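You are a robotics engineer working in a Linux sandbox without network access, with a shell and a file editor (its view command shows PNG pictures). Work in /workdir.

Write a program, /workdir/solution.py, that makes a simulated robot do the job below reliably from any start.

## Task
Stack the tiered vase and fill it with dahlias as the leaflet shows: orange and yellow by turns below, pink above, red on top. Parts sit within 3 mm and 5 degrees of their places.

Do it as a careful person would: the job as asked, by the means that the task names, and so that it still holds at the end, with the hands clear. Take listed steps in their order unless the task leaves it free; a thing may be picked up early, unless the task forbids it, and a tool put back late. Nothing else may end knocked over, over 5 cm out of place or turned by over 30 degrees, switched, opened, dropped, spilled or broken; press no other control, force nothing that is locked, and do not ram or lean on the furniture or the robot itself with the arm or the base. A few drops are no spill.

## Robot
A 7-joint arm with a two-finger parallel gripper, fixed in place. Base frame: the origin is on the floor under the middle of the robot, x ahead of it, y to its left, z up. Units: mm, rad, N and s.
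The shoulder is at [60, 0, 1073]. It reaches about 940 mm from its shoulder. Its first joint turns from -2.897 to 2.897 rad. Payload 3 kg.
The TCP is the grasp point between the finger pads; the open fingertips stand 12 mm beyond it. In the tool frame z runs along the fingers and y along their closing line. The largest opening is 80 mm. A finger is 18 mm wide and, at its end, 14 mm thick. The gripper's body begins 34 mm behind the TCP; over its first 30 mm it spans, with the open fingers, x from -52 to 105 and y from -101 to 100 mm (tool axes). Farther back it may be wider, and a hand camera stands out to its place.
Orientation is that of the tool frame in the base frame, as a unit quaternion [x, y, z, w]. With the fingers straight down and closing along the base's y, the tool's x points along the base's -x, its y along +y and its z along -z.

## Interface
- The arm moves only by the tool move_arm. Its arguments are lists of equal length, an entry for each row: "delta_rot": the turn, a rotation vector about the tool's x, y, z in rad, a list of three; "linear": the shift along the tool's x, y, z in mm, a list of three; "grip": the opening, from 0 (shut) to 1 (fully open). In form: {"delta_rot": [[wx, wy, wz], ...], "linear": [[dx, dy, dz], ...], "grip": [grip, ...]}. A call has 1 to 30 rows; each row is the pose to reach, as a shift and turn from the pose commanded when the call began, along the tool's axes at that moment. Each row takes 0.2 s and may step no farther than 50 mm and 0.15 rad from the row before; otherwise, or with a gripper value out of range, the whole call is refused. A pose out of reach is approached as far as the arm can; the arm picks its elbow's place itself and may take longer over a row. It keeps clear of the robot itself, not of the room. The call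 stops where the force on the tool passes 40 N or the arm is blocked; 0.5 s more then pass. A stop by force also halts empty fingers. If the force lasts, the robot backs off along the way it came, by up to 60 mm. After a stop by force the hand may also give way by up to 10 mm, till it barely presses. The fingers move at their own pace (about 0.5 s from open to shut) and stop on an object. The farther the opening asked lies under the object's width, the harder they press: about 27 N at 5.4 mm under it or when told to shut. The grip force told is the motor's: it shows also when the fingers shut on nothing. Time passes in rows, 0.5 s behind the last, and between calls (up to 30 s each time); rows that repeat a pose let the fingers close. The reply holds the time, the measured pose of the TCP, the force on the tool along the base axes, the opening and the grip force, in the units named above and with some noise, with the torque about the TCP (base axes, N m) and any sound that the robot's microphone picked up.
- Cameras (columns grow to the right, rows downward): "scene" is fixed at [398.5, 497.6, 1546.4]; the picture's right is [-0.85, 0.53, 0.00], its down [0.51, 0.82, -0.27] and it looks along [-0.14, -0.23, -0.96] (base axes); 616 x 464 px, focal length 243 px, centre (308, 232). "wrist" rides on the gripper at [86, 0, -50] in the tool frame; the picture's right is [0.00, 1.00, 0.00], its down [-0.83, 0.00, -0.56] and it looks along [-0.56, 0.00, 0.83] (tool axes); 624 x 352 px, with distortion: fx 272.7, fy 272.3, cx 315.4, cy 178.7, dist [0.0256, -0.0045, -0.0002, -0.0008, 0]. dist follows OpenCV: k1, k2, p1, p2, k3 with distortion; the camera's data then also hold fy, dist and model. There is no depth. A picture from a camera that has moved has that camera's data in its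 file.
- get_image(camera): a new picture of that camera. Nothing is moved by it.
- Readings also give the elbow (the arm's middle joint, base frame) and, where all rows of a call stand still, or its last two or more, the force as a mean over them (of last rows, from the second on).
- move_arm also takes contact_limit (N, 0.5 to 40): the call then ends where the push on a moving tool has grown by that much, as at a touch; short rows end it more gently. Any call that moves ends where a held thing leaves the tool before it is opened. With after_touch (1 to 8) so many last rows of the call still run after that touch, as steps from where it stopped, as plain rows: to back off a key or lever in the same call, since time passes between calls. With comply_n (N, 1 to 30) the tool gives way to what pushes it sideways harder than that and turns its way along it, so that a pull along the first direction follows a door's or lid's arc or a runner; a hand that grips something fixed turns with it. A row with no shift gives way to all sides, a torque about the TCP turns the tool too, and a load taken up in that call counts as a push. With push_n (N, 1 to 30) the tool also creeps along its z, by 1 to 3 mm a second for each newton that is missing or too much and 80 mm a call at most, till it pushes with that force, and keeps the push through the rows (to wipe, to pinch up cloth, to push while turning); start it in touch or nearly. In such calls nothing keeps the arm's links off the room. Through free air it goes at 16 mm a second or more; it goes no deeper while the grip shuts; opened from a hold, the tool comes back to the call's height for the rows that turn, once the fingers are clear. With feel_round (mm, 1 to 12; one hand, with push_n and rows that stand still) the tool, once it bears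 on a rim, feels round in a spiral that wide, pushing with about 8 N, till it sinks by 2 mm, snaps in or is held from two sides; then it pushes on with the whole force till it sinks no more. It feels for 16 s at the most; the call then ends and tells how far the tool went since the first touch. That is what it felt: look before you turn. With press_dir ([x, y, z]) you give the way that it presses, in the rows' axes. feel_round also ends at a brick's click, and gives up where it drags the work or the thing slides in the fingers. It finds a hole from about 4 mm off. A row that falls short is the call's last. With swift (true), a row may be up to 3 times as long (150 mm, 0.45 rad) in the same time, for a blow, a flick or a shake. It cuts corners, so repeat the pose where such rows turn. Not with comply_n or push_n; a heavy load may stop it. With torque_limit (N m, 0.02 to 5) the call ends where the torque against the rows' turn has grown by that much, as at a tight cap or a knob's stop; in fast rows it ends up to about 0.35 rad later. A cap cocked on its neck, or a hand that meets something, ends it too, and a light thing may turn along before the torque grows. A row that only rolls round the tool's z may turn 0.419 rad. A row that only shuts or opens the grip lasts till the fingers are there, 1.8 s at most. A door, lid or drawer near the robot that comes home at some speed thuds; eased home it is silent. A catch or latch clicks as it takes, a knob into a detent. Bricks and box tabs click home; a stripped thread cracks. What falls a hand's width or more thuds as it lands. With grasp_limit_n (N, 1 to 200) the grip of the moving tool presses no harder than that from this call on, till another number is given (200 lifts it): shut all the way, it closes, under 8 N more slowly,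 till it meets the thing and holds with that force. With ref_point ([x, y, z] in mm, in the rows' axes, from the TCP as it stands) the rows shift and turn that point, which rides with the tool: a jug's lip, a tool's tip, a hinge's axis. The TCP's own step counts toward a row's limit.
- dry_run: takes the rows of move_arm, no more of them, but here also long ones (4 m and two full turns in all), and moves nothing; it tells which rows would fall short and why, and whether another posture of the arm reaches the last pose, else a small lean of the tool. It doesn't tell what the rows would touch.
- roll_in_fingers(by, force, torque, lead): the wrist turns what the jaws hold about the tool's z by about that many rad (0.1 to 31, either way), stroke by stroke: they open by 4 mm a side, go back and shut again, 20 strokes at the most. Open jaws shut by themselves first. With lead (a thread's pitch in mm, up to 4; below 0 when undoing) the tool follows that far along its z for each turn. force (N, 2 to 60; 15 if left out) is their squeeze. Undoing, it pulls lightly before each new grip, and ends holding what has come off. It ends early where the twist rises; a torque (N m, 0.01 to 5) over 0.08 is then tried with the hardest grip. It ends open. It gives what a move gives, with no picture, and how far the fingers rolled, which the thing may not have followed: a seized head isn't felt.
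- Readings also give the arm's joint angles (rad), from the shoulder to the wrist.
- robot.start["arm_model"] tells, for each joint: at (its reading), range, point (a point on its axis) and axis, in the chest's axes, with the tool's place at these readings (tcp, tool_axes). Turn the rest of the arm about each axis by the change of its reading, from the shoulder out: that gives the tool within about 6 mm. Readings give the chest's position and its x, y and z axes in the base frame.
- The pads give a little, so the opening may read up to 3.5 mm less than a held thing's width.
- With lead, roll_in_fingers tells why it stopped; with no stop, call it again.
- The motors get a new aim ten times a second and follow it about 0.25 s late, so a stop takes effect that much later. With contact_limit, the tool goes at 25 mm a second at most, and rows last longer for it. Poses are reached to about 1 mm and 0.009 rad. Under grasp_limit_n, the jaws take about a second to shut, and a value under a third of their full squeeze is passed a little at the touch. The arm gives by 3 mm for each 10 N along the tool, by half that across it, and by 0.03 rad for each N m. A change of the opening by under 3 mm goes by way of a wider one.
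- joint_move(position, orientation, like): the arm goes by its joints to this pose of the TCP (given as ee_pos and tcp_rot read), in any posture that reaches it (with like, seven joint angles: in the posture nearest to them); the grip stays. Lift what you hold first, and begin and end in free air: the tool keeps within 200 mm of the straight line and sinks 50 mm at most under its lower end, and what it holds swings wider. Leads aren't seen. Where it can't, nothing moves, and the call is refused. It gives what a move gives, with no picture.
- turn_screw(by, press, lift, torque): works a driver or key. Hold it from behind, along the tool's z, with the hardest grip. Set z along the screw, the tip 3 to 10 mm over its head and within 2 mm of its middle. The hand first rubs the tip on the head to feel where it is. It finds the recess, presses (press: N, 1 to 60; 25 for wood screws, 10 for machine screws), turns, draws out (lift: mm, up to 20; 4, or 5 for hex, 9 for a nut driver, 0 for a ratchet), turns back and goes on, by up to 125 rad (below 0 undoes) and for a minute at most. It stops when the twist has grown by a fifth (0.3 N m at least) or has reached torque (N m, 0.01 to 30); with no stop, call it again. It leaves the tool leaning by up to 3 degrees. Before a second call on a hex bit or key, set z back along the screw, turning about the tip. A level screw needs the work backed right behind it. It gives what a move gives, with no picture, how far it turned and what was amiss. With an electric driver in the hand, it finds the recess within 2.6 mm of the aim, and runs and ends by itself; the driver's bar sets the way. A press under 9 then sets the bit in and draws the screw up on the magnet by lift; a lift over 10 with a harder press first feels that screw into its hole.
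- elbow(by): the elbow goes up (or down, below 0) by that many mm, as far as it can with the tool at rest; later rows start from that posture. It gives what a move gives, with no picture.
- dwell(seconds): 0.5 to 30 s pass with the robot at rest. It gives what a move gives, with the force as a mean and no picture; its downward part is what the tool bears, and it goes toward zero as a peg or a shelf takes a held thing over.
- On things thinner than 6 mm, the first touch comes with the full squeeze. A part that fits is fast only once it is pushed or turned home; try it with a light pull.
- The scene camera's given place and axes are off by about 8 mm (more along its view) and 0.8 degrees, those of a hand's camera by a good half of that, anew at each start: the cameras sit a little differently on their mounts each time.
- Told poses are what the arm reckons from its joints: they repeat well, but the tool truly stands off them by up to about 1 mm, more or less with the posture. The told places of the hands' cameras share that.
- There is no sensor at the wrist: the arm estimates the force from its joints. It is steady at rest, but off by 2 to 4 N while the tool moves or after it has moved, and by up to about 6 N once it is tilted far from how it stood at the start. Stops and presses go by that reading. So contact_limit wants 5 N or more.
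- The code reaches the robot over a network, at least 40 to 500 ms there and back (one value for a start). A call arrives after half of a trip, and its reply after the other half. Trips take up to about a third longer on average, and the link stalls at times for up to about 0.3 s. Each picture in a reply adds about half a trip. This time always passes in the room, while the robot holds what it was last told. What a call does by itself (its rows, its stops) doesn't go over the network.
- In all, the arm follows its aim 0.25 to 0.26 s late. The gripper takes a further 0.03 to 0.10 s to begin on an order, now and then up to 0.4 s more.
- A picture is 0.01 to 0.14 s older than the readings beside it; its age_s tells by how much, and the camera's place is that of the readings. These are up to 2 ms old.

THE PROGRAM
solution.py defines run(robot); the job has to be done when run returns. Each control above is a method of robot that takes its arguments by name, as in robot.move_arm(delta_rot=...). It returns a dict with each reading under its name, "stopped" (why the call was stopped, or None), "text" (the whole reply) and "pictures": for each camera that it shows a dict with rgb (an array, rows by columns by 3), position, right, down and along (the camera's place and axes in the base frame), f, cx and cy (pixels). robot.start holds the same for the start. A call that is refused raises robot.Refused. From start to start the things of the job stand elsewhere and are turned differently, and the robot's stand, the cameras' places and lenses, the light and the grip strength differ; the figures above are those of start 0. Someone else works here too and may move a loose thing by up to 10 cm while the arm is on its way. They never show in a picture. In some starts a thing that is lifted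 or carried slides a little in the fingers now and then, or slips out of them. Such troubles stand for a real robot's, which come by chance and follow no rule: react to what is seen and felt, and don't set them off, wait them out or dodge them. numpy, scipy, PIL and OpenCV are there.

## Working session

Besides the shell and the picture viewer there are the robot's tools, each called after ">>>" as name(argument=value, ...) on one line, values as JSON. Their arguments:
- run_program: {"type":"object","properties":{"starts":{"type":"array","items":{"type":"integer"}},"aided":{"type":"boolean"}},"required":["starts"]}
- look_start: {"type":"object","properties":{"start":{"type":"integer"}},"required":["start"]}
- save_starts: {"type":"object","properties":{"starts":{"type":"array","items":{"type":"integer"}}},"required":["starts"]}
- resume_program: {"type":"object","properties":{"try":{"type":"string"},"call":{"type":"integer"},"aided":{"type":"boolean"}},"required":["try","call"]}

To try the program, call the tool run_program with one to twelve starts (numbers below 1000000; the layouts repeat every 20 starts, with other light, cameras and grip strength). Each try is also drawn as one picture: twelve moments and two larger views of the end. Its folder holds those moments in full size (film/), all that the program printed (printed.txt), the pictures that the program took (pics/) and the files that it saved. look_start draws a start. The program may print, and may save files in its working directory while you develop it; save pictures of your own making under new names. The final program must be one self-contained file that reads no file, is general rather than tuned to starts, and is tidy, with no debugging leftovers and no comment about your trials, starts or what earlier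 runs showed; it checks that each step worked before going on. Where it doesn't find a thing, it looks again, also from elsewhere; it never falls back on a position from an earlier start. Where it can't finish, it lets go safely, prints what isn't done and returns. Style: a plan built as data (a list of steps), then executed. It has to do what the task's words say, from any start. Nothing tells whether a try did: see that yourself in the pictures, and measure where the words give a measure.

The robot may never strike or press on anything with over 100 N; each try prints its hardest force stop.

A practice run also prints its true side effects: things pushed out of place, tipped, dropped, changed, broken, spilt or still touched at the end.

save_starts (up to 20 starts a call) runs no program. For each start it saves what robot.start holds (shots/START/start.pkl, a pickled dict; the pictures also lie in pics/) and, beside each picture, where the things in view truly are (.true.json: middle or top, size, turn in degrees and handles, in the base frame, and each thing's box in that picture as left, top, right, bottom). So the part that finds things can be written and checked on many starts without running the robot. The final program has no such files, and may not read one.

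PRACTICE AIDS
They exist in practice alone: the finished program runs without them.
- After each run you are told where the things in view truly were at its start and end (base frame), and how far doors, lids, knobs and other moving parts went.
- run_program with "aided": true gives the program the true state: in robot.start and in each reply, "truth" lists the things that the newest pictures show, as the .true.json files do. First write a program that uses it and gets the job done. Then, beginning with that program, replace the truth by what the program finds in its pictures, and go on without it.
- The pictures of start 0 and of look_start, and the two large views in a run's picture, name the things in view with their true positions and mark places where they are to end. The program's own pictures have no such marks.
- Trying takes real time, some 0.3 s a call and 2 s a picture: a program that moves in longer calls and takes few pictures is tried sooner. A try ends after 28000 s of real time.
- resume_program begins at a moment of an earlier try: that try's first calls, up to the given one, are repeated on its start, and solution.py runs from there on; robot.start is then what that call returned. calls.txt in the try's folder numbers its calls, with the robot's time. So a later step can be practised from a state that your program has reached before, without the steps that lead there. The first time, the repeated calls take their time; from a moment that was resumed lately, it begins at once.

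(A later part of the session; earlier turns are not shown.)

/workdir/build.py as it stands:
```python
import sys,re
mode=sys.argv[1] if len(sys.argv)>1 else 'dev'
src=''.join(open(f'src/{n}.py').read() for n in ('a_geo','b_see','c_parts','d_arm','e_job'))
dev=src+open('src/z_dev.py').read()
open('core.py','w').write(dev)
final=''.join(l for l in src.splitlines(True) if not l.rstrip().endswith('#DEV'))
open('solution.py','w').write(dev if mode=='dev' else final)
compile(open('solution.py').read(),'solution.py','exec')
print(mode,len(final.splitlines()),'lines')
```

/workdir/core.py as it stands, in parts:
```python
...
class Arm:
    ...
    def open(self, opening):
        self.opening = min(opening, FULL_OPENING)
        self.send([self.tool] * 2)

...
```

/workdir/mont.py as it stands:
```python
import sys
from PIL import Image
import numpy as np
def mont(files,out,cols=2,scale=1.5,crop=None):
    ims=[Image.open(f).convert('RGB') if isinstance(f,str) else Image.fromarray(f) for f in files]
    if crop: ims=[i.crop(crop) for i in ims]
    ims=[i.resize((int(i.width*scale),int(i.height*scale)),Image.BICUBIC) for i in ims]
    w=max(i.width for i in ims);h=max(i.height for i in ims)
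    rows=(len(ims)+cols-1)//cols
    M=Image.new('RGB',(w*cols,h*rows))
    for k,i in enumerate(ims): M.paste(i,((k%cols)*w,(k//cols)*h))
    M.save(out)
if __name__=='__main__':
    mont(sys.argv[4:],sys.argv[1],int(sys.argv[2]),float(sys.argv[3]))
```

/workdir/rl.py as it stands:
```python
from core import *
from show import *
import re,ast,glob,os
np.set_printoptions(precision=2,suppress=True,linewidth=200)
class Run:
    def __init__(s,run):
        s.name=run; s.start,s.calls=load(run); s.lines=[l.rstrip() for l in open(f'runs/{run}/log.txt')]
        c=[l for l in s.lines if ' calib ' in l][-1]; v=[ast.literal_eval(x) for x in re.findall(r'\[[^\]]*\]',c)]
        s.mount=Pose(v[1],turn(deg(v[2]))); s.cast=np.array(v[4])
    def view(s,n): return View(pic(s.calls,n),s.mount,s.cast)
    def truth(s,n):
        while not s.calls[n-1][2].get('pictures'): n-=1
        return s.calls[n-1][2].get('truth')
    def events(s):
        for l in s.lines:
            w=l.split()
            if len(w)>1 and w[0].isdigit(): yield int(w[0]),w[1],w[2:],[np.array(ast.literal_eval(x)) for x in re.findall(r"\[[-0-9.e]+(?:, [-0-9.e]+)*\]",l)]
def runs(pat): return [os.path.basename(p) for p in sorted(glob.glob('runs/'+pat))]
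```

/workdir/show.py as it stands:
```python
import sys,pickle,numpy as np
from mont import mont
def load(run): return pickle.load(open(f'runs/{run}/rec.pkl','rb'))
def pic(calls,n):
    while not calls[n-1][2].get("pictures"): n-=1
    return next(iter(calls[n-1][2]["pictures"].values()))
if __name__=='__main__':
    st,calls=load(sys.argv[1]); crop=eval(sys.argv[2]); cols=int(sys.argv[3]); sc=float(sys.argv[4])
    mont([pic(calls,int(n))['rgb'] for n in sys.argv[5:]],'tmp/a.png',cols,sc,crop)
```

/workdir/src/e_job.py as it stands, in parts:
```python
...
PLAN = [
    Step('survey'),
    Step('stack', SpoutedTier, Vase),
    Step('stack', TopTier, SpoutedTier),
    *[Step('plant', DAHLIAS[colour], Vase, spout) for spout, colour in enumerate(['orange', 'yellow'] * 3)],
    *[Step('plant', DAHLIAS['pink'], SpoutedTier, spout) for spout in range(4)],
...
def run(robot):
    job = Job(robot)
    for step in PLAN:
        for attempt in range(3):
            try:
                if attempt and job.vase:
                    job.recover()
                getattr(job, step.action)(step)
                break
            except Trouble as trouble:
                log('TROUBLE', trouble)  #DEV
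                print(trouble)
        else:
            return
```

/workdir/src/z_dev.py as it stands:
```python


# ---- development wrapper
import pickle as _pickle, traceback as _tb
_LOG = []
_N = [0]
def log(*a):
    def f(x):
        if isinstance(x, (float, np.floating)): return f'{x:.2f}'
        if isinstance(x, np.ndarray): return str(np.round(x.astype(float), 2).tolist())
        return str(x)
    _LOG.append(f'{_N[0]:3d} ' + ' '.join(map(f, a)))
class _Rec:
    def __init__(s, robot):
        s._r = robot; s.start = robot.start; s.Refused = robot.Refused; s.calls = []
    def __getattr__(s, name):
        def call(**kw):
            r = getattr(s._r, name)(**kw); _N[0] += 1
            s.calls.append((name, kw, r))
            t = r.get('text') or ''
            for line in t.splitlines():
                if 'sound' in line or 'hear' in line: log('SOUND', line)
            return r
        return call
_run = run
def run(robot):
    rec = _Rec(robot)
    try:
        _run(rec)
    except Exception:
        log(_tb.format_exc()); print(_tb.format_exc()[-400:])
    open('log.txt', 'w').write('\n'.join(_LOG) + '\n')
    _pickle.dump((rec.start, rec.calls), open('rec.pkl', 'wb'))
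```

```bash
cd /workdir; grep -v "head\|same\|^ *[0-9]*        " runs/011_start6017/log.txt | cut -c1-200 | tail -42;  grep -n "TROUBLE\|SHORT\|SOUND" runs/011*/log.txt | cut -c1-200; python - <<'E'
from rl import *
for run in runs('011*'):
    r=Run(run); L=[]
    print(run,end=': ')
    for n,what,w,a in list(r.events())+[(0,'pick',0,0)]:
        if what=='pick':
            if len(L)>1: print(np.ptp(L,axis=0).max().round(1),end=' ')
            L=[]
        if what=='held': L.append(a[1])
    print()
E
```

```text
106   seen [769.04, -7.48, 869.02] [-0.9, -2.16, 1.4]
109   seen [768.98, -8.14, 868.94] [-0.07, -0.66, -0.08]
111   grip 40.00 [0.2, -0.12, 0.76] [-0.9, 1.0, -0.8]
113   held 0.93 [0.02, 0.06, 0.62] tip [-2.58, -4.14, 98.5] turn [2.26, -1.8, 0.0] 39.20 1
114 SOUND heard: thud, thud, thud
114 STOP stopped in row 14: the held thing left the tool; the commanded pose is now the measured one [672.9, 150.1, 1055.0] [-1.6, 3.6, 0.2] 21.50
114 TROUBLE the arm did not get to [590. 286. 934.]: stopped in row 14: the held thing left the tool; the commanded pose is now the measured one
120 revase 0.90 [0.14, 0.19, 0.05]
133 stock 6 45.21 [('pin', [866.0, -98.0, 867.0]), ('red', [825.0, -49.0, 867.0]), ('yel', [761.0, -116.0, 869.0]), ('yel', [268.0, 485.0, 870.0]), ('pin', [708.0, -73.0, 868.0]), ('ora', [809.0, -162
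133 plant orange dahlia vase 2 [9.14, 10.27, 9.05, -14.13, 0.13, -10.3]
133 pick orange dahlia [808.85, -161.54, 869.76] roll 67.17
135   seen [810.62, -161.28, 869.01] [1.77, 0.26, -0.75]
138   seen [810.24, -161.64, 868.94] [-0.38, -0.37, -0.07]
140   grip 39.60 [-0.14, -0.07, -0.06] [-1.1, 2.2, -1.1]
142   held 0.84 [-0.17, 0.13, -0.05] tip [-17.06, 4.05, 96.4] turn [-2.42, -1.3, -0.0] 39.60 1
145   held 0.83 [-0.13, 0.16, -0.08] tip [-16.82, 4.08, 96.41] turn [-2.41, -1.18, 0.0] 39.60 2
145   vase 0.92 [-0.61, -0.13, -0.46] -0.06
145   miss [-4.87, 1.91, 15.97]
147   held 0.85 [-0.06, 0.19, -0.12] tip [-16.5, 4.1, 96.41] turn [-2.41, -1.04, -0.0] 39.60 3
147   vase 0.89 [0.18, -0.06, -0.24] 0.00
147   miss [1.02, -0.38, 4.49]
151   in [0.97, 0.38, -0.41] [-0.3, 2.0, -0.3] [0.607, 0.579, -0.059, 1.735, -0.274, 1.215, -0.227]
155 plant yellow dahlia vase 3 [15.16, 12.75, 12.09, 10.43, 8.76, 8.0]
155 pick yellow dahlia [268.36, 484.72, 869.54] roll 8.26
157   seen [268.71, 484.75, 868.97] [0.35, 0.03, -0.56]
160   seen [268.69, 484.75, 868.92] [-0.03, 0.0, -0.06]
162   grip 38.90 [-0.61, 0.36, -0.22] [-0.7, 0.0, -0.8]
164   held 0.97 [-0.81, -0.1, 0.01] tip [-3.0, -3.99, 97.91] turn [2.39, -1.09, 0.0] 38.90 1
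166   held 0.93 [-0.86, -0.08, -1.3] tip [-1.65, -0.86, 96.7] turn [0.57, -0.26, 0.0] 38.90 1
166   vase 0.92 [-0.15, -0.28, 0.1] -0.05
166   miss [-0.09, 0.57, 17.38]
168   held 0.96 [-1.06, -0.08, -1.13] tip [-1.52, -0.84, 96.86] turn [0.56, -0.07, -0.0] 38.90 2
168   vase 0.90 [-0.07, -0.07, 0.18] 0.07
168   miss [-0.07, -0.14, 3.37]
172   in [-0.3, -0.12, -0.34] [0.8, 0.7, -1.0] [0.482, 0.183, 0.07, 2.424, -0.599, 0.553, -0.386]
176 TROUBLE no orange dahlia is to be seen
182 revase 0.93 [0.47, 0.67, -0.0]
195 stock 6 45.21 [('pin', [866.0, -98.0, 868.0]), ('red', [825.0, -49.0, 867.0]), ('yel', [762.0, -116.0, 869.0]), ('pin', [261.0, 376.0, 868.0]), ('pin', [708.0, -73.0, 868.0]), ('pin', [365.0, 396.
195 TROUBLE no orange dahlia is to be seen
201 revase 0.91 [0.08, -0.47, 0.08]
214 stock 6 45.21 [('pin', [866.0, -98.0, 868.0]), ('yel', [761.0, -116.0, 869.0]), ('pin', [261.0, 376.0, 868.0]), ('pin', [708.0, -73.0, 868.0]), ('red', [827.0, -52.0, 868.0]), ('pin', [365.0, 396.
214 TROUBLE no orange dahlia is to be seen
runs/011_start6017/log.txt:138:114 SOUND heard: thud, thud, thud
runs/011_start6017/log.txt:140:114 TROUBLE the arm did not get to [590. 286. 934.]: stopped in row 14: the held thing left the tool; the commanded pose is now the measured one
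runs/011_start6017/log.txt:242:176 TROUBLE no orange dahlia is to be seen
runs/011_start6017/log.txt:305:195 TROUBLE no orange dahlia is to be seen
runs/011_start6017/log.txt:364:214 TROUBLE no orange dahlia is to be seen
011_start1012: 0.5 1.2 0.2 1.0 1.4 0.3 0.2 1.1 0.2 0.6 0.2 1.7 0.2 
011_start2013: 0.2 0.3 0.2 0.8 0.9 0.3 0.2 0.8 0.3 0.2 0.4 0.3 0.1 
011_start3014: 0.3 0.3 0.1 0.3 0.2 0.2 0.5 0.2 0.3 0.5 0.3 0.1 0.1 
011_start4015: 0.3 1.0 0.2 0.9 1.0 0.2 0.1 0.8 0.2 0.3 0.5 0.4 0.0 
011_start5016: 0.4 1.1 0.2 0.5 0.2 0.5 0.1 0.5 0.2 0.4 0.3 0.6 0.2 
011_start6017: 0.1 0.6 0.1 1.0 0.6 3.2 
011_start7018: 0.1 0.9 0.1 0.5 0.6 0.1 0.3 0.5 0.1 0.4 0.2 1.4 0.1 
011_start8019: 0.2 0.9 0.3 0.5 0.8 0.1 0.1 0.8 0.1 0.1 0.3 0.2 0.2 
```

```bash
cd /workdir; python - <<'E'
from show import *
st,calls=load('011_start6017')
for i in range(110,121):
    n,k,r=calls[i]
    print(i+1,n,{a:(b if a not in('delta_rot','linear','grip') else len(b)) for a,b in k.items()}, r.get('clock'), r.get('ee_pos'), r.get('finger_gap'), r.get('grasp_force'))
print(calls[113][2]['text']); print(np.round(calls[113][1]['linear']))
E
python show.py 011_start6017 None 2 1 113 117 118 120 164 166
```

```text
111 move_arm {'delta_rot': 5, 'linear': 5, 'grip': 5, 'grasp_limit_n': 12.0} 168.8 [768.8, -8.0, 869.7] 40.0 10.8
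112 move_arm {'delta_rot': 6, 'linear': 6, 'grip': 6} 171.1 [768.7, -8.0, 914.8] 39.2 11.2
113 get_image {'camera': 'wrist'} None None None None
114 move_arm {'delta_rot': 20, 'linear': 20, 'grip': 20} 174.8 [672.9, 150.1, 1055.0] 21.5 0.2
115 move_arm {'delta_rot': 2, 'linear': 2, 'grip': 2} 176.0 [673.7, 146.8, 1053.9] 55.9 0.1
116 move_arm {'delta_rot': 1, 'linear': 1, 'grip': 1} 176.8 [673.7, 146.8, 1053.9] 55.9 0.1
117 get_image {'camera': 'scene'} None None None None
118 get_image {'camera': 'wrist'} None None None None
119 move_arm {'delta_rot': 5, 'linear': 5, 'grip': 5} 178.8 [553.2, 171.6, 1051.9] 55.9 0.0
120 get_image {'camera': 'wrist'} None None None None
121 move_arm {'delta_rot': 9, 'linear': 9, 'grip': 9} 181.5 [726.0, -51.8, 1032.6] 55.9 0.1
clock: 174.8
ee_pos: [672.9, 150.1, 1055.0]
tcp_rot: [-0.569, 0.819, -0.05, -0.061]
wrist_force: [-1.6, 3.6, 0.2]
moment: [-0.47, -0.19, -0.22]
finger_gap: 21.5
grasp_force: 0.2
joint angles: [0.197, 0.314, 0.091, 1.677, -0.169, 1.241, -0.867]
elbow: [230.9, 41.9, 1347.9]
joints allow a turn about the tool's z of: [2.967, -2.793]
chest position: [-0.1, 0.3, 1073.0]
chest axes: [[1.0, 0.0003, 0.0001], [-0.0003, 1.0, -0.0002], [-0.0001, 0.0002, 1.0]]
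heard: thud, thud, thud
stopped in row 14: the held thing left the tool; the commanded pose is now the measured one
[[  -0.    0.  -18.]
 [  -0.    0.  -53.]
 [  -1.    0.  -88.]
 [  -1.    0. -123.]
 [  -1.    0. -141.]
 [ -14.    3. -141.]
 [ -40.    8. -141.]
 [ -66.   13. -140.]
 [ -92.   18. -140.]
 [-118.   24. -140.]
 [-144.   29. -140.]
 [-169.   34. -140.]
 [-195.   39. -139.]
 [-221.   44. -139.]
 [-247.   49. -139.]
 [-273.   55. -139.]
 [-299.   60. -139.]
 [-325.   65. -138.]
 [-338.   68. -138.]
 [-338.   67. -123.]]
```

View /workdir/tmp/a.png

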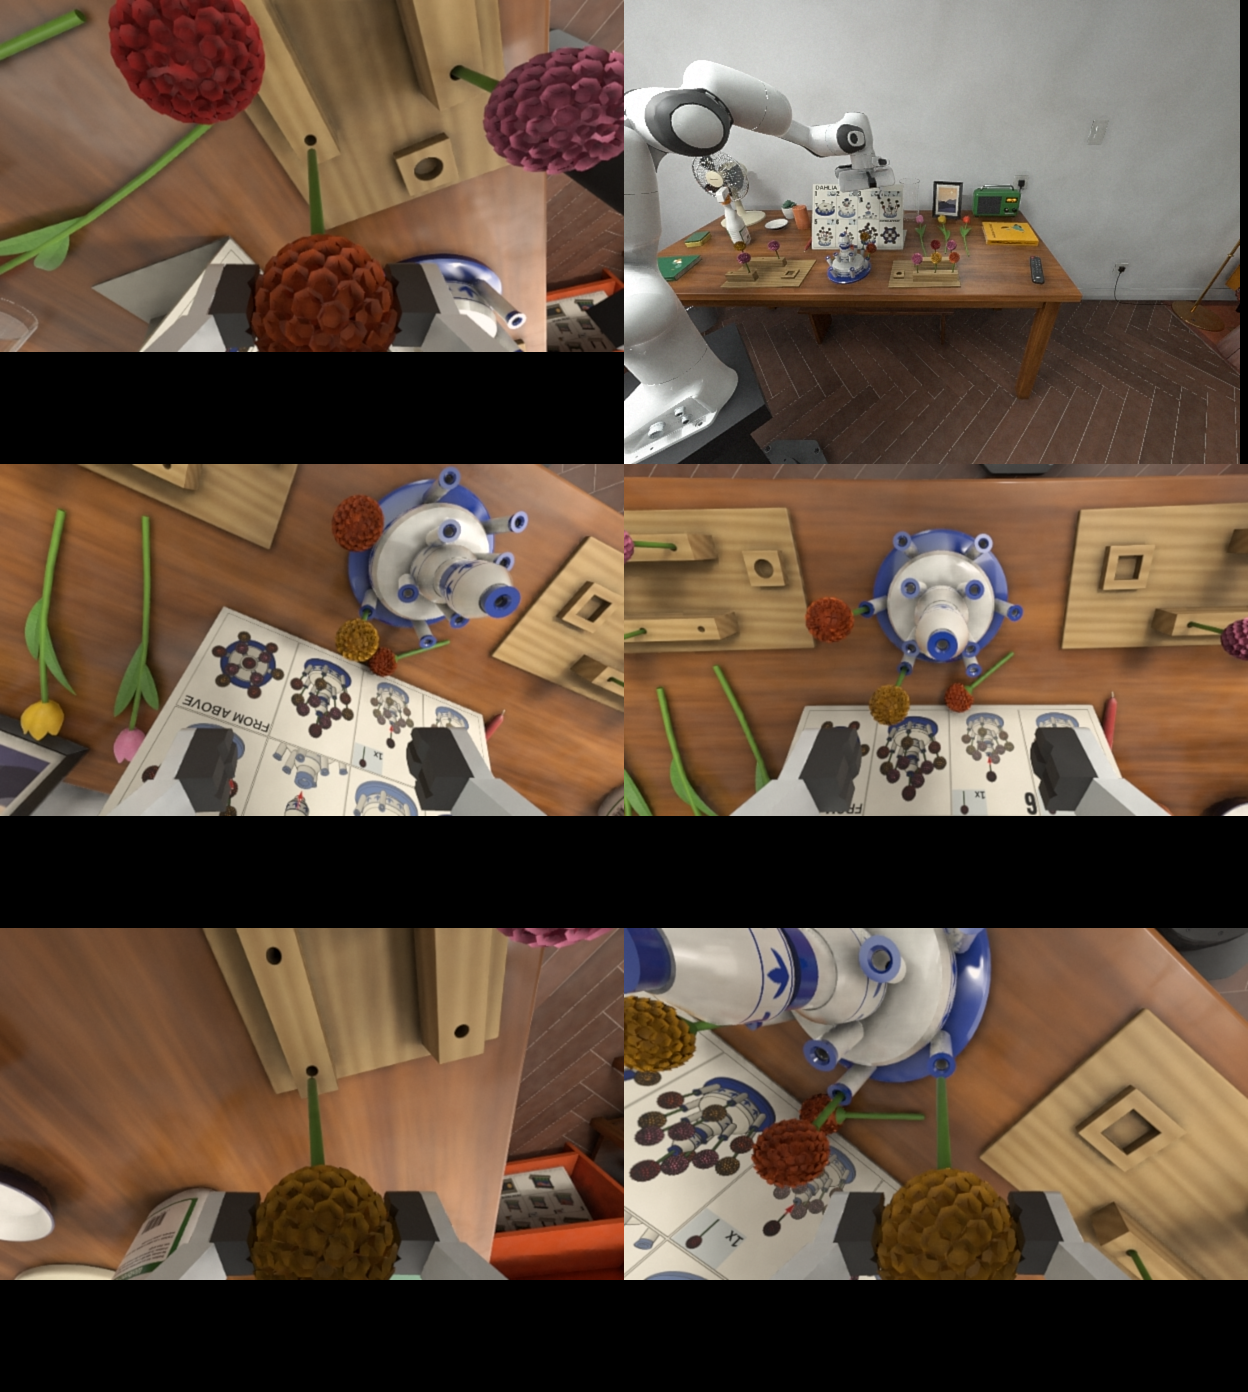

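View /workdir/runs/011_start6017/film.png

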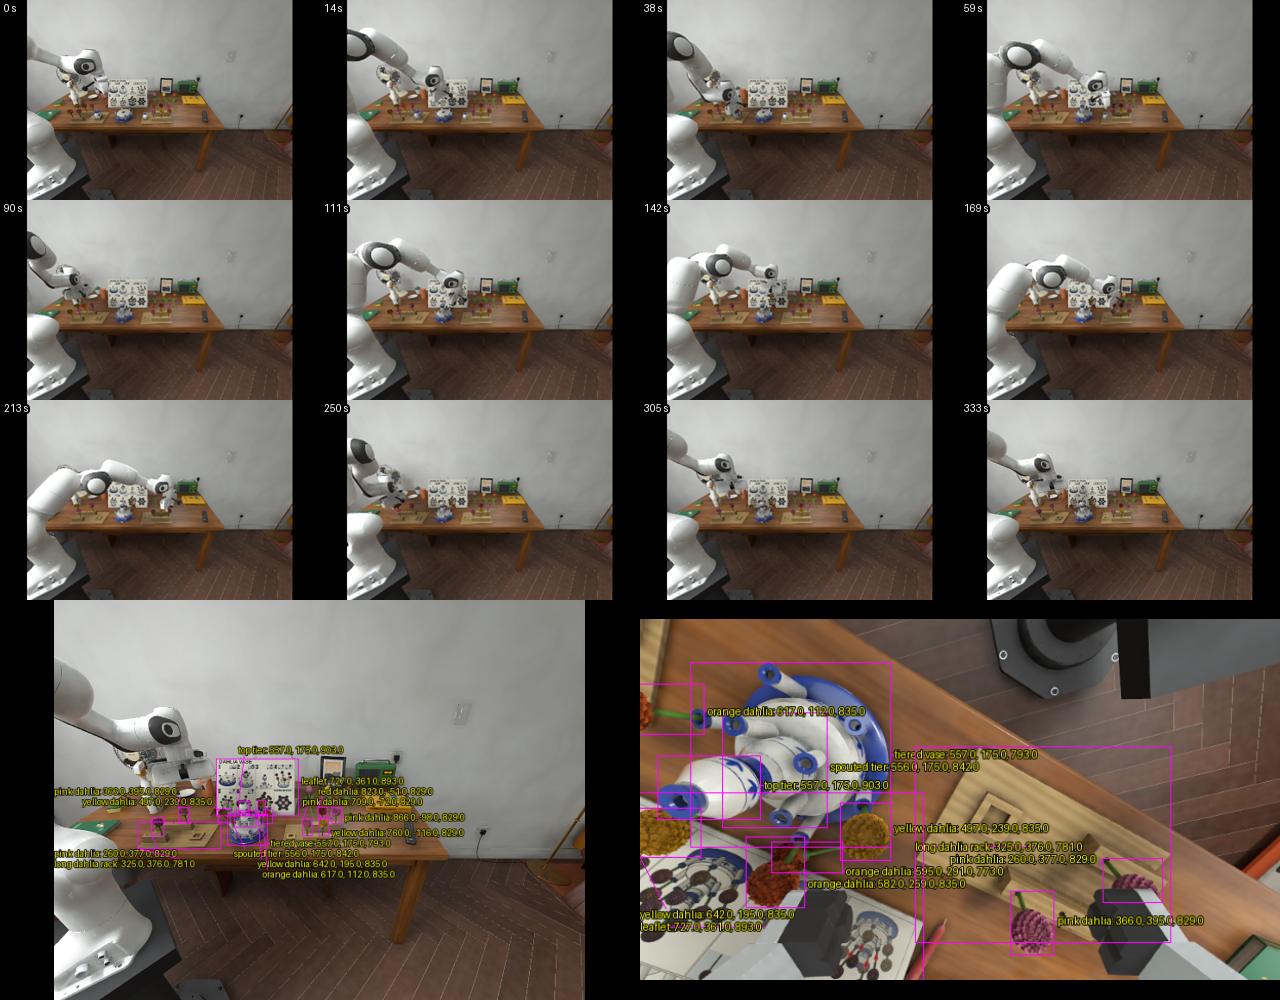

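```bash
cd /workdir; python - <<'E'
p='src/e_job.py'; s=open(p).read()
s=s.replace("""        else:
            return
""","""        else:
            if step.action != 'plant':
                return
""").replace("for attempt in range(3):","for attempt in range(2):")
open(p,'w').write(s)
E
python build.py dev
```

```text
dev 1006 lines
```

>>> run_program(starts=[100,221,342,463,584,705,826,947,1068,1189,1310,1431])

```text
start 100: the program ran to its end; ended at 472 s after 295 calls; force stops 0; side effects: none; picture: runs/012_start100/film.png
truly, at the start (base frame, mm): tiered vase middle [283.0, 561.0, 793.0], turned -9.0 degrees; spouted tier middle [58.0, 517.0, 811.0], turned 5.0 degrees; top tier middle [463.0, 465.0, 798.0], turned 5.0 degrees; orange dahlia middle [531.0, 534.0, 829.0], turned 5.0 degrees; yellow dahlia middle [-139.0, 470.0, 829.0], turned 5.0 degrees; orange dahlia middle [-82.0, 566.0, 829.0], turned 5.0 degrees; yellow dahlia middle [606.0, 454.0, 829.0], turned 5.0 degrees; orange dahlia middle [672.0, 460.0, 829.0], turned 5.0 degrees; yellow dahlia middle [-148.0, 560.0, 829.0], turned 5.0 degrees; pink dahlia middle [-16.0, 572.0, 829.0], turned 5.0 degrees; pink dahlia middle [-72.0, 480.0, 829.0], turned 5.0 degrees; pink dahlia middle [662.0, 546.0, 829.0], turned 5.0 degrees; pink dahlia middle [539.0, 444.0, 829.0], turned 5.0 degrees; red dahlia middle [598.0, 544.0, 829.0], turned 5.0 degrees; long dahlia rack middle [-29.0, 529.0, 781.0], turned 5.0 degrees; leaflet middle [277.0, 780.0, 893.0], turned -1.0 degrees
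truly, at the end (base frame, mm): tiered vase middle [283.0, 561.0, 793.0], turned -9.0 degrees; spouted tier middle [283.0, 561.0, 842.0], turned -98.0 degrees; top tier middle [283.0, 561.0, 903.0], turned 97.0 degrees; orange dahlia middle [252.0, 643.0, 835.0], turned -74.0 degrees; yellow dahlia middle [338.0, 629.0, 835.0], turned -54.0 degrees; orange dahlia middle [369.0, 548.0, 835.0], turned -4.0 degrees; orange dahlia middle [228.0, 493.0, 835.0], turned -52.0 degrees; yellow dahlia middle [197.0, 575.0, 835.0], turned -37.0 degrees; pink dahlia middle [323.0, 591.0, 881.0], turned -140.0 degrees; pink dahlia middle [253.0, 601.0, 881.0], turned -16.0 degrees; pink dahlia middle [243.0, 531.0, 881.0], turned -1.0 degrees; pink dahlia middle [313.0, 520.0, 881.0], turned 20.0 degrees; red dahlia middle [283.0, 563.0, 949.0], turned 6.0 degrees; leaflet middle [277.0, 780.0, 893.0], turned -1.0 degrees; short dahlia rack middle [560.0, 494.0, 781.0], turned 5.0 degrees; long dahlia rack middle [-29.0, 529.0, 781.0], turned 5.0 degrees

start 221: the program ran to its end; ended at 468 s after 297 calls; force stops 0; side effects: none; picture: runs/012_start221/film.png
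truly, at the start (base frame, mm): tiered vase middle [582.0, 155.0, 793.0], turned -49.0 degrees; spouted tier middle [360.0, 307.0, 811.0], turned -55.0 degrees; top tier middle [678.0, 1.0, 798.0], turned -46.0 degrees; orange dahlia middle [775.0, -8.0, 829.0], turned -46.0 degrees; yellow dahlia middle [221.0, 454.0, 829.0], turned -55.0 degrees; orange dahlia middle [333.0, 453.0, 829.0], turned -55.0 degrees; yellow dahlia middle [760.0, -118.0, 829.0], turned -46.0 degrees; orange dahlia middle [807.0, -165.0, 829.0], turned -46.0 degrees; yellow dahlia middle [294.0, 507.0, 829.0], turned -55.0 degrees; pink dahlia middle [371.0, 399.0, 829.0], turned -55.0 degrees; pink dahlia middle [263.0, 401.0, 829.0], turned -55.0 degrees; pink dahlia middle [867.0, -103.0, 829.0], turned -46.0 degrees; pink dahlia middle [710.0, -71.0, 829.0], turned -46.0 degrees; red dahlia middle [825.0, -55.0, 829.0], turned -46.0 degrees
truly, at the end (base frame, mm): tiered vase middle [582.0, 155.0, 793.0], turned -49.0 degrees; spouted tier middle [582.0, 154.0, 842.0], turned -138.0 degrees; top tier middle [582.0, 154.0, 903.0], turned 46.0 degrees; orange dahlia middle [611.0, 237.0, 835.0], turned 75.0 degrees; yellow dahlia middle [525.0, 220.0, 835.0], turned -63.0 degrees; orange dahlia middle [640.0, 89.0, 835.0], turned -33.0 degrees; yellow dahlia middle [554.0, 72.0, 835.0], turned 24.0 degrees; orange dahlia middle [497.0, 138.0, 835.0], turned -93.0 degrees; yellow dahlia middle [668.0, 171.0, 835.0], turned 96.0 degrees; pink dahlia middle [585.0, 204.0, 881.0], turned -108.0 degrees; pink dahlia middle [532.0, 157.0, 881.0], turned -148.0 degrees; pink dahlia middle [580.0, 104.0, 881.0], turned -124.0 degrees; pink dahlia middle [633.0, 151.0, 881.0], turned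 -72.0 degrees; red dahlia middle [580.0, 152.0, 948.0], turned -35.0 degrees; leaflet middle [740.0, 356.0, 893.0], turned -43.0 degrees; short dahlia rack middle [762.0, -56.0, 781.0], turned -46.0 degrees

start 342: the program ran to its end; ended at 537 s after 293 calls; force stops 0; side effects: none; picture: runs/012_start342/film.png
truly, at the start (base frame, mm): tiered vase middle [303.0, 583.0, 793.0], turned -1.0 degrees; spouted tier middle [102.0, 512.0, 811.0], turned -5.0 degrees; top tier middle [476.0, 473.0, 798.0], turned -3.0 degrees; orange dahlia middle [552.0, 532.0, 829.0], turned -3.0 degrees; yellow dahlia middle [-101.0, 502.0, 829.0], turned -5.0 degrees; orange dahlia middle [-27.0, 586.0, 829.0], turned -5.0 degrees; yellow dahlia middle [617.0, 442.0, 829.0], turned -3.0 degrees; orange dahlia middle [683.0, 440.0, 829.0], turned -3.0 degrees; yellow dahlia middle [-93.0, 592.0, 829.0], turned -5.0 degrees; pink dahlia middle [39.0, 580.0, 829.0], turned -5.0 degrees; pink dahlia middle [-33.0, 500.0, 829.0], turned -5.0 degrees; pink dahlia middle [684.0, 526.0, 829.0], turned -3.0 degrees; pink dahlia middle [548.0, 442.0, 829.0], turned -3.0 degrees; red dahlia middle [621.0, 533.0, 829.0], turned -3.0 degrees; long dahlia rack middle [19.0, 540.0, 781.0], turned -5.0 degrees
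truly, at the end (base frame, mm): tiered vase middle [303.0, 583.0, 793.0], turned -1.0 degrees; spouted tier middle [302.0, 583.0, 842.0], turned -91.0 degrees; top tier middle [303.0, 583.0, 903.0], turned 87.0 degrees; orange dahlia middle [262.0, 660.0, 835.0], turned -75.0 degrees; yellow dahlia middle [216.0, 585.0, 835.0], turned -18.0 degrees; orange dahlia middle [390.0, 581.0, 835.0], turned 43.0 degrees; orange dahlia middle [257.0, 508.0, 835.0], turned -60.0 degrees; yellow dahlia middle [348.0, 658.0, 835.0], turned 171.0 degrees; pink dahlia middle [267.0, 619.0, 881.0], turned -61.0 degrees; pink dahlia middle [267.0, 548.0, 881.0], turned -91.0 degrees; pink dahlia middle [338.0, 547.0, 881.0], turned 101.0 degrees; pink dahlia middle [338.0, 618.0, 881.0], turned -30.0 degrees; red dahlia middle [303.0, 580.0, 948.0], turned 6.0 degrees; leaflet middle [277.0, 805.0, 893.0], turned -1.0 degrees; long dahlia rack middle [19.0, 540.0, 781.0], turned -5.0 degrees

start 463: the program ran to its end; ended at 484 s after 313 calls; force stops 0; side effects: none; picture: runs/012_start463/film.png
truly, at the start (base frame, mm): tiered vase middle [605.0, 227.0, 793.0], turned -46.0 degrees; spouted tier middle [379.0, 318.0, 811.0], turned -51.0 degrees; top tier middle [670.0, 19.0, 798.0], turned -45.0 degrees; orange dahlia middle [766.0, 11.0, 829.0], turned -45.0 degrees; yellow dahlia middle [231.0, 456.0, 829.0], turned -51.0 degrees; orange dahlia middle [343.0, 462.0, 829.0], turned -51.0 degrees; yellow dahlia middle [753.0, -99.0, 829.0], turned -45.0 degrees; orange dahlia middle [800.0, -145.0, 829.0], turned -45.0 degrees; yellow dahlia middle [301.0, 513.0, 829.0], turned -51.0 degrees; pink dahlia middle [384.0, 410.0, 829.0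], turned -51.0 degrees; pink dahlia middle [277.0, 405.0, 829.0], turned -51.0 degrees; pink dahlia middle [860.0, -83.0, 829.0], turned -45.0 degrees; pink dahlia middle [703.0, -53.0, 829.0], turned -45.0 degrees; red dahlia middle [817.0, -35.0, 829.0], turned -45.0 degrees; short dahlia rack middle [754.0, -37.0, 781.0], turned -45.0 degrees
truly, at the end (base frame, mm): tiered vase middle [605.0, 227.0, 793.0], turned -46.0 degrees; spouted tier middle [605.0, 226.0, 842.0], turned -137.0 degrees; top tier middle [605.0, 227.0, 903.0], turned 50.0 degrees; orange dahlia middle [520.0, 206.0, 835.0], turned -25.0 degrees; yellow dahlia middle [689.0, 249.0, 835.0], turned -81.0 degrees; orange dahlia middle [665.0, 164.0, 835.0], turned -26.0 degrees; yellow dahlia middle [580.0, 143.0, 835.0], turned 29.0 degrees; orange dahlia middle [629.0, 310.0, 835.0], turned -12.0 degrees; yellow dahlia middle [545.0, 290.0, 835.0], turned -86.0 degrees; pink dahlia middle [555.0, 228.0, 881.0], turned -130.0 degrees; pink dahlia middle [607.0, 277.0, 881.0], turned -100.0 degrees; pink dahlia middle [604.0, 176.0, 881.0], turned -121.0 degrees; pink dahlia middle [655.0, 225.0, 881.0], turned -68.0 degrees; red dahlia middle [604.0, 225.0, 949.0], turned -31.0 degrees; leaflet middle [760.0, 374.0, 893.0], turned -44.0 degrees; short dahlia rack middle [754.0, -37.0, 781.0], turned -45.0 degrees
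the arm did not get to [384. 408. 914.]: stopped in row 6: the held thing left the tool; the commanded pose is now the measured one

start 584: the program ran to its end; ended at 443 s after 295 calls; force stops 0; side effects: none; picture: runs/012_start584/film.png
truly, at the start (base frame, mm): tiered vase middle [267.0, 536.0, 793.0], turned 15.0 degrees; spouted tier middle [71.0, 506.0, 811.0], turned 10.0 degrees; top tier middle [458.0, 467.0, 798.0], turned 1.0 degrees; orange dahlia middle [530.0, 531.0, 829.0], turned 1.0 degrees; yellow dahlia middle [-122.0, 443.0, 829.0], turned 10.0 degrees; orange dahlia middle [-73.0, 544.0, 829.0], turned 10.0 degrees; yellow dahlia middle [601.0, 446.0, 829.0], turned 1.0 degrees; orange dahlia middle [667.0, 449.0, 829.0], turned 1.0 degrees; yellow dahlia middle [-138.0, 532.0, 829.0], turned 10.0 degrees; pink dahlia middle [-8.0, 555.0, 829.0], turned 10.0 degrees; pink dahlia middle [-56.0, 459.0, 829.0], turned 10.0 degrees; pink dahlia middle [663.0, 535.0, 829.0], turned 1.0 degrees; pink dahlia middle [533.0, 441.0, 829.0], turned 1.0 degrees; red dahlia middle [599.0, 537.0, 829.0], turned 1.0 degrees; short dahlia rack middle [557.0, 490.0, 781.0], turned 1.0 degrees
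truly, at the end (base frame, mm): tiered vase middle [267.0, 536.0, 793.0], turned 15.0 degrees; spouted tier middle [267.0, 536.0, 842.0], turned -75.0 degrees; top tier middle [266.0, 536.0, 903.0], turned 97.0 degrees; orange dahlia middle [245.0, 452.0, 835.0], turned -53.0 degrees; yellow dahlia middle [289.0, 621.0, 835.0], turned 67.0 degrees; orange dahlia middle [351.0, 560.0, 835.0], turned 38.0 degrees; yellow dahlia middle [329.0, 475.0, 835.0], turned 86.0 degrees; orange dahlia middle [205.0, 597.0, 835.0], turned 46.0 degrees; yellow dahlia middle [183.0, 513.0, 835.0], turned -124.0 degrees; pink dahlia middle [223.0, 561.0, 881.0], turned 21.0 degrees; pink dahlia middle [291.0, 580.0, 881.0], turned -11.0 degrees; pink dahlia middle [242.0, 492.0, 881.0], turned 33.0 degrees; pink dahlia middle [310.0, 511.0, 881.0], turned 43.0 degrees; red dahlia middle [266.0, 538.0, 949.0], turned 29.0 degrees; leaflet middle [270.0, 789.0, 893.0], turned -2.0 degrees; long dahlia rack middle [-17.0, 511.0, 781.0], turned 10.0 degrees

start 705: the program ran to its end; ended at 456 s after 295 calls; force stops 0; side effects: none; picture: runs/012_start705/film.png
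truly, at the start (base frame, mm): tiered vase middle [287.0, 540.0, 793.0], turned -25.0 degrees; spouted tier middle [59.0, 502.0, 811.0], turned -2.0 degrees; top tier middle [466.0, 475.0, 798.0], turned -3.0 degrees; orange dahlia middle [543.0, 534.0, 829.0], turned -3.0 degrees; yellow dahlia middle [-142.0, 481.0, 829.0], turned -2.0 degrees; orange dahlia middle [-74.0, 569.0, 829.0], turned -2.0 degrees; yellow dahlia middle [608.0, 444.0, 829.0], turned -3.0 degrees; orange dahlia middle [674.0, 442.0, 829.0], turned -3.0 degrees; yellow dahlia middle [-140.0, 571.0, 829.0], turned -2.0 degrees; pink dahlia middle [-7.0, 567.0, 829.0], turned -2.0 degrees; pink dahlia middle [-74.0, 482.0, 829.0], turned -2.0 degrees; pink dahlia middle [675.0, 528.0, 829.0], turned -3.0 degrees; pink dahlia middle [539.0, 444.0, 829.0], turned -3.0 degrees; red dahlia middle [612.0, 535.0, 829.0], turned -3.0 degrees; leaflet middle [276.0, 801.0, 893.0], turned 2.0 degrees; long dahlia rack middle [-25.0, 525.0, 781.0], turned -2.0 degrees
truly, at the end (base frame, mm): tiered vase middle [287.0, 540.0, 793.0], turned -25.0 degrees; spouted tier middle [287.0, 541.0, 842.0], turned -25.0 degrees; top tier middle [287.0, 541.0, 903.0], turned 93.0 degrees; orange dahlia middle [215.0, 491.0, 835.0], turned -97.0 degrees; yellow dahlia middle [208.0, 578.0, 835.0], turned -37.0 degrees; orange dahlia middle [279.0, 627.0, 835.0], turned -67.0 degrees; yellow dahlia middle [293.0, 453.0, 835.0], turned 52.0 degrees; orange dahlia middle [365.0, 503.0, 835.0], turned 99.0 degrees; yellow dahlia middle [358.0, 590.0, 835.0], turned -76.0 degrees; pink dahlia middle [270.0, 588.0, 881.0], turned -83.0 degrees; pink dahlia middle [240.0, 524.0, 881.0], turned -112.0 degrees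; pink dahlia middle [304.0, 493.0, 881.0], turned 76.0 degrees; pink dahlia middle [334.0, 558.0, 881.0], turned -55.0 degrees; red dahlia middle [287.0, 541.0, 949.0], turned 22.0 degrees; leaflet middle [276.0, 801.0, 893.0], turned 2.0 degrees; short dahlia rack middle [567.0, 491.0, 781.0], turned -3.0 degrees

start 826: the program ran to its end; ended at 499 s after 295 calls; force stops 0; side effects: none; picture: runs/012_start826/film.png
truly, at the start (base frame, mm): tiered vase middle [277.0, 548.0, 793.0], turned -11.0 degrees; spouted tier middle [62.0, 509.0, 811.0], turned 5.0 degrees; top tier middle [456.0, 480.0, 798.0], turned -1.0 degrees; orange dahlia middle [531.0, 541.0, 829.0], turned -1.0 degrees; yellow dahlia middle [-136.0, 465.0, 829.0], turned 5.0 degrees; orange dahlia middle [-77.0, 560.0, 829.0], turned 5.0 degrees; yellow dahlia middle [598.0, 453.0, 829.0], turned -1.0 degrees; orange dahlia middle [664.0, 453.0, 829.0], turned -1.0 degrees; yellow dahlia middle [-143.0, 555.0, 829.0], turned 5.0 degrees; pink dahlia middle [-11.0, 565.0, 829.0], turned 5.0 degrees; pink dahlia middle [-68.0, 474.0, 829.0], turned 5.0 degrees; pink dahlia middle [663.0, 539.0, 829.0], turned -1.0 degrees; pink dahlia middle [530.0, 451.0, 829.0], turned -1.0 degrees; red dahlia middle [600.0, 544.0, 829.0], turned -1.0 degrees; long dahlia rack middle [-24.0, 522.0, 781.0], turned 5.0 degrees; leaflet middle [275.0, 783.0, 893.0], turned 0.0 degrees
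truly, at the end (base frame, mm): tiered vase middle [277.0, 548.0, 793.0], turned -11.0 degrees; spouted tier middle [277.0, 547.0, 842.0], turned -101.0 degrees; top tier middle [277.0, 548.0, 903.0], turned 88.0 degrees; orange dahlia middle [220.0, 481.0, 835.0], turned -81.0 degrees; yellow dahlia middle [333.0, 614.0, 835.0], turned -47.0 degrees; orange dahlia middle [362.0, 532.0, 835.0], turned 4.0 degrees; yellow dahlia middle [305.0, 465.0, 835.0], turned 67.0 degrees; orange dahlia middle [247.0, 630.0, 835.0], turned -62.0 degrees; yellow dahlia middle [191.0, 564.0, 835.0], turned -40.0 degrees; pink dahlia middle [319.0, 575.0, 881.0], turned -42.0 degrees; pink dahlia middle [249.0, 589.0, 881.0], turned -19.0 degrees; pink dahlia middle [235.0, 519.0, 881.0], turned 0.0 degrees; pink dahlia middle [305.0, 506.0, 881.0], turned 22.0 degrees; red dahlia middle [276.0, 545.0, 948.0], turned -2.0 degrees; leaflet middle [275.0, 783.0, 893.0], turned 0.0 degrees; short dahlia rack middle [556.0, 499.0, 781.0], turned -1.0 degrees

start 947: the program ran to its end; ended at 493 s after 293 calls; force stops 0; side effects: none; picture: runs/012_start947/film.png
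truly, at the start (base frame, mm): tiered vase middle [286.0, 562.0, 793.0], turned 14.0 degrees; spouted tier middle [75.0, 469.0, 811.0], turned -7.0 degrees; top tier middle [460.0, 487.0, 798.0], turned 0.0 degrees; orange dahlia middle [534.0, 549.0, 829.0], turned 0.0 degrees; yellow dahlia middle [-127.0, 465.0, 829.0], turned -7.0 degrees; orange dahlia middle [-51.0, 547.0, 829.0], turned -7.0 degrees; yellow dahlia middle [602.0, 463.0, 829.0], turned 0.0 degrees; orange dahlia middle [668.0, 463.0, 829.0], turned 0.0 degrees; yellow dahlia middle [-117.0, 554.0, 829.0], turned -7.0 degrees; pink dahlia middle [15.0, 539.0, 829.0], turned -7.0 degrees; pink dahlia middle [-59.0, 460.0, 829.0], turned -7.0 degrees; pink dahlia middle [666.0, 549.0, 829.0], turned 0.0 degrees; pink dahlia middle [534.0, 459.0, 829.0], turned 0.0 degrees; red dahlia middle [602.0, 553.0, 829.0], turned 0.0 degrees
truly, at the end (base frame, mm): tiered vase middle [286.0, 562.0, 793.0], turned 14.0 degrees; spouted tier middle [285.0, 562.0, 842.0], turned -76.0 degrees; top tier middle [285.0, 561.0, 903.0], turned 94.0 degrees; orange dahlia middle [225.0, 625.0, 835.0], turned -68.0 degrees; yellow dahlia middle [201.0, 541.0, 835.0], turned -112.0 degrees; orange dahlia middle [370.0, 583.0, 835.0], turned 58.0 degrees; orange dahlia middle [262.0, 478.0, 835.0], turned 53.0 degrees; yellow dahlia middle [310.0, 646.0, 835.0], turned 167.0 degrees; pink dahlia middle [242.0, 587.0, 881.0], turned -48.0 degrees; pink dahlia middle [260.0, 518.0, 881.0], turned -77.0 degrees; pink dahlia middle [329.0, 536.0, 881.0], turned 114.0 degrees; pink dahlia middle [311.0, 605.0, 881.0], turned -12.0 degrees; red dahlia middle [284.0, 563.0, 949.0], turned 23.0 degrees; leaflet middle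 [271.0, 798.0, 893.0], turned -2.0 degrees; short dahlia rack middle [560.0, 507.0, 781.0], turned 0.0 degrees; long dahlia rack middle [-7.0, 499.0, 781.0], turned -7.0 degrees

start 1068: the program ran to its end; ended at 557 s after 293 calls; force stops 0; side effects: none; picture: runs/012_start1068/film.png
truly, at the start (base frame, mm): tiered vase middle [243.0, 568.0, 793.0], turned -1.0 degrees; spouted tier middle [52.0, 503.0, 811.0], turned -2.0 degrees; top tier middle [453.0, 474.0, 798.0], turned -2.0 degrees; orange dahlia middle [529.0, 534.0, 829.0], turned -2.0 degrees; yellow dahlia middle [-150.0, 482.0, 829.0], turned -2.0 degrees; orange dahlia middle [-81.0, 570.0, 829.0], turned -2.0 degrees; yellow dahlia middle [595.0, 445.0, 829.0], turned -2.0 degrees; orange dahlia middle [661.0, 444.0, 829.0], turned -2.0 degrees; yellow dahlia middle [-147.0, 572.0, 829.0], turned -2.0 degrees; pink dahlia middle [-14.0, 567.0, 829.0], turned -2.0 degrees; pink dahlia middle [-82.0, 483.0, 829.0], turned -2.0 degrees; pink dahlia middle [661.0, 530.0, 829.0], turned -2.0 degrees; pink dahlia middle [527.0, 444.0, 829.0], turned -2.0 degrees; red dahlia middle [598.0, 536.0, 829.0], turned -2.0 degrees; long dahlia rack middle [-32.0, 526.0, 781.0], turned -2.0 degrees; leaflet middle [269.0, 787.0, 893.0], turned -4.0 degrees
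truly, at the end (base frame, mm): tiered vase middle [243.0, 568.0, 793.0], turned -1.0 degrees; spouted tier middle [243.0, 567.0, 842.0], turned -91.0 degrees; top tier middle [244.0, 567.0, 903.0], turned 97.0 degrees; orange dahlia middle [198.0, 493.0, 835.0], turned -72.0 degrees; yellow dahlia middle [288.0, 642.0, 835.0], turned -34.0 degrees; orange dahlia middle [330.0, 565.0, 835.0], turned 17.0 degrees; yellow dahlia middle [285.0, 491.0, 835.0], turned 76.0 degrees; orange dahlia middle [201.0, 644.0, 835.0], turned -57.0 degrees; yellow dahlia middle [156.0, 571.0, 835.0], turned -39.0 degrees; pink dahlia middle [209.0, 603.0, 881.0], turned 0.0 degrees; pink dahlia middle [280.0, 602.0, 881.0], turned -29.0 degrees; pink dahlia middle [207.0, 532.0, 881.0], turned 2.0 degrees; pink dahlia middle [278.0, 531.0, 881.0], turned 23.0 degrees; red dahlia middle [244.0, 564.0, 948.0], turned 7.0 degrees; leaflet middle [269.0, 787.0, 893.0], turned -4.0 degrees; long dahlia rack middle [-32.0, 526.0, 781.0], turned -2.0 degrees

start 1189: the program ran to its end; ended at 441 s after 295 calls; force stops 0; side effects: none; picture: runs/012_start1189/film.png
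truly, at the start (base frame, mm): tiered vase middle [272.0, 534.0, 793.0], turned -11.0 degrees; spouted tier middle [78.0, 484.0, 811.0], turned 1.0 degrees; top tier middle [478.0, 466.0, 798.0], turned 4.0 degrees; orange dahlia middle [547.0, 533.0, 829.0], turned 4.0 degrees; yellow dahlia middle [-122.0, 453.0, 829.0], turned 1.0 degrees; orange dahlia middle [-58.0, 544.0, 829.0], turned 1.0 degrees; yellow dahlia middle [622.0, 452.0, 829.0], turned 4.0 degrees; orange dahlia middle [688.0, 458.0, 829.0], turned 4.0 degrees; yellow dahlia middle [-124.0, 543.0, 829.0], turned 1.0 degrees; pink dahlia middle [8.0, 545.0, 829.0], turned 1.0 degrees; pink dahlia middle [-55.0, 457.0, 829.0], turned 1.0 degrees; pink dahlia middle [679.0, 543.0, 829.0], turned 4.0 degrees; pink dahlia middle [554.0, 444.0, 829.0], turned 4.0 degrees; red dahlia middle [615.0, 542.0, 829.0], turned 4.0 degrees; long dahlia rack middle [-8.0, 502.0, 781.0], turned 1.0 degrees
truly, at the end (base frame, mm): tiered vase middle [272.0, 534.0, 793.0], turned -11.0 degrees; spouted tier middle [272.0, 534.0, 842.0], turned -101.0 degrees; top tier middle [272.0, 534.0, 903.0], turned 93.0 degrees; orange dahlia middle [244.0, 617.0, 835.0], turned -74.0 degrees; yellow dahlia middle [187.0, 551.0, 835.0], turned -20.0 degrees; orange dahlia middle [358.0, 517.0, 835.0], turned 11.0 degrees; yellow dahlia middle [330.0, 600.0, 835.0], turned -46.0 degrees; pink dahlia middle [244.0, 575.0, 881.0], turned -14.0 degrees; pink dahlia middle [314.0, 562.0, 881.0], turned -36.0 degrees; pink dahlia middle [230.0, 506.0, 881.0], turned -2.0 degrees; pink dahlia middle [300.0, 492.0, 881.0], turned 28.0 degrees; red dahlia middle [270.0, 533.0, 949.0], turned 2.0 degrees; leaflet middle [263.0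, 776.0, 893.0], turned -2.0 degrees; long dahlia rack middle [-8.0, 502.0, 781.0], turned 1.0 degrees; short dahlia rack middle [576.0, 493.0, 781.0], turned 4.0 degrees

start 1310: the program ran to its end; ended at 52 s after 26 calls; force stops 0; side effects: none; picture: runs/012_start1310/film.png
truly, at the start (base frame, mm): tiered vase middle [285.0, 531.0, 793.0], turned 9.0 degrees; spouted tier middle [66.0, 478.0, 811.0], turned -4.0 degrees; top tier middle [472.0, 471.0, 798.0], turned 3.0 degrees; orange dahlia middle [542.0, 537.0, 829.0], turned 3.0 degrees; yellow dahlia middle [-136.0, 464.0, 829.0], turned -4.0 degrees; orange dahlia middle [-65.0, 549.0, 829.0], turned -4.0 degrees; yellow dahlia middle [615.0, 454.0, 829.0], turned 3.0 degrees; orange dahlia middle [681.0, 459.0, 829.0], turned 3.0 degrees; yellow dahlia middle [-131.0, 553.0, 829.0], turned -4.0 degrees; pink dahlia middle [2.0, 545.0, 829.0], turned -4.0 degrees; pink dahlia middle [-68.0, 463.0, 829.0], turned -4.0 degrees; pink dahlia middle [674.0, 545.0, 829.0], turned 3.0 degrees; pink dahlia middle [547.0, 447.0, 829.0], turned 3.0 degrees; red dahlia middle [610.0, 545.0, 829.0], turned 3.0 degrees
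truly, at the end (base frame, mm): tiered vase middle [285.0, 531.0, 793.0], turned 9.0 degrees; spouted tier middle [66.0, 478.0, 811.0], turned -4.0 degrees; top tier middle [472.0, 471.0, 798.0], turned 3.0 degrees; orange dahlia middle [542.0, 537.0, 829.0], turned 3.0 degrees; yellow dahlia middle [-136.0, 464.0, 829.0], turned -4.0 degrees; orange dahlia middle [-65.0, 549.0, 829.0], turned -4.0 degrees; yellow dahlia middle [615.0, 454.0, 829.0], turned 3.0 degrees; orange dahlia middle [681.0, 459.0, 829.0], turned 3.0 degrees; yellow dahlia middle [-131.0, 553.0, 829.0], turned -4.0 degrees; pink dahlia middle [2.0, 545.0, 829.0], turned -4.0 degrees; pink dahlia middle [-68.0, 463.0, 829.0], turned -4.0 degrees; pink dahlia middle [674.0, 545.0, 829.0], turned 3.0 degrees; pink dahlia middle [547.0, 447.0, 829.0], turned 3.0 degrees; red dahlia middle [610.0, 545.0, 829.0], turned 3.0 degrees
the arm did not get to [ 227. -458. 1088.]: None
the arm did not get to [ 227. -458. 1088.]: None

start 1431: the program ran to its end; ended at 467 s after 321 calls; force stops 0; side effects: none; picture: runs/012_start1431/film.png
truly, at the start (base frame, mm): tiered vase middle [593.0, 224.0, 793.0], turned -54.0 degrees; spouted tier middle [388.0, 326.0, 811.0], turned -35.0 degrees; top tier middle [671.0, -3.0, 798.0], turned -46.0 degrees; orange dahlia middle [767.0, -13.0, 829.0], turned -46.0 degrees; yellow dahlia middle [207.0, 417.0, 829.0], turned -35.0 degrees; orange dahlia middle [313.0, 453.0, 829.0], turned -35.0 degrees; yellow dahlia middle [752.0, -123.0, 829.0], turned -46.0 degrees; orange dahlia middle [798.0, -170.0, 829.0], turned -46.0 degrees; yellow dahlia middle [258.0, 491.0, 829.0], turned -35.0 degrees; pink dahlia middle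 [367.0, 416.0, 829.0], turned -35.0 degrees; pink dahlia middle [265.0, 381.0, 829.0], turned -35.0 degrees; pink dahlia middle [859.0, -109.0, 829.0], turned -46.0 degrees; pink dahlia middle [702.0, -75.0, 829.0], turned -46.0 degrees; red dahlia middle [818.0, -60.0, 829.0], turned -46.0 degrees; long dahlia rack middle [330.0, 390.0, 781.0], turned -35.0 degrees; spray bottle middle [297.0, 735.0, 895.0], turned -115.0 degrees
truly, at the end (base frame, mm): tiered vase middle [593.0, 224.0, 793.0], turned -54.0 degrees; spouted tier middle [593.0, 223.0, 842.0], turned -144.0 degrees; top tier middle [593.0, 223.0, 903.0], turned 52.0 degrees; orange dahlia middle [629.0, 303.0, 835.0], turned -11.0 degrees; yellow dahlia middle [680.0, 233.0, 835.0], turned -88.0 degrees; orange dahlia middle [645.0, 153.0, 835.0], turned -26.0 degrees; yellow dahlia middle [558.0, 144.0, 835.0], turned 20.0 degrees; orange dahlia middle [507.0, 214.0, 835.0], turned -22.0 degrees; yellow dahlia middle [542.0, 294.0, 835.0], turned -18.0 degrees; pink dahlia middle [543.0, 231.0, 881.0], turned -120.0 degrees; pink dahlia middle [601.0, 273.0, 881.0], turned -24.0 degrees; pink dahlia middle [586.0, 173.0, 881.0], turned -128.0 degrees; pink dahlia middle [643.0, 216.0, 881.0], turned -78.0 degrees; red dahlia middle [595.0, 224.0, 949.0], turned -39.0 degrees; leaflet middle [763.0, 377.0, 893.0], turned -46.0 degrees; long dahlia rack middle [330.0, 390.0, 781.0], turned -35.0 degrees
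no orange dahlia is to be seen
```

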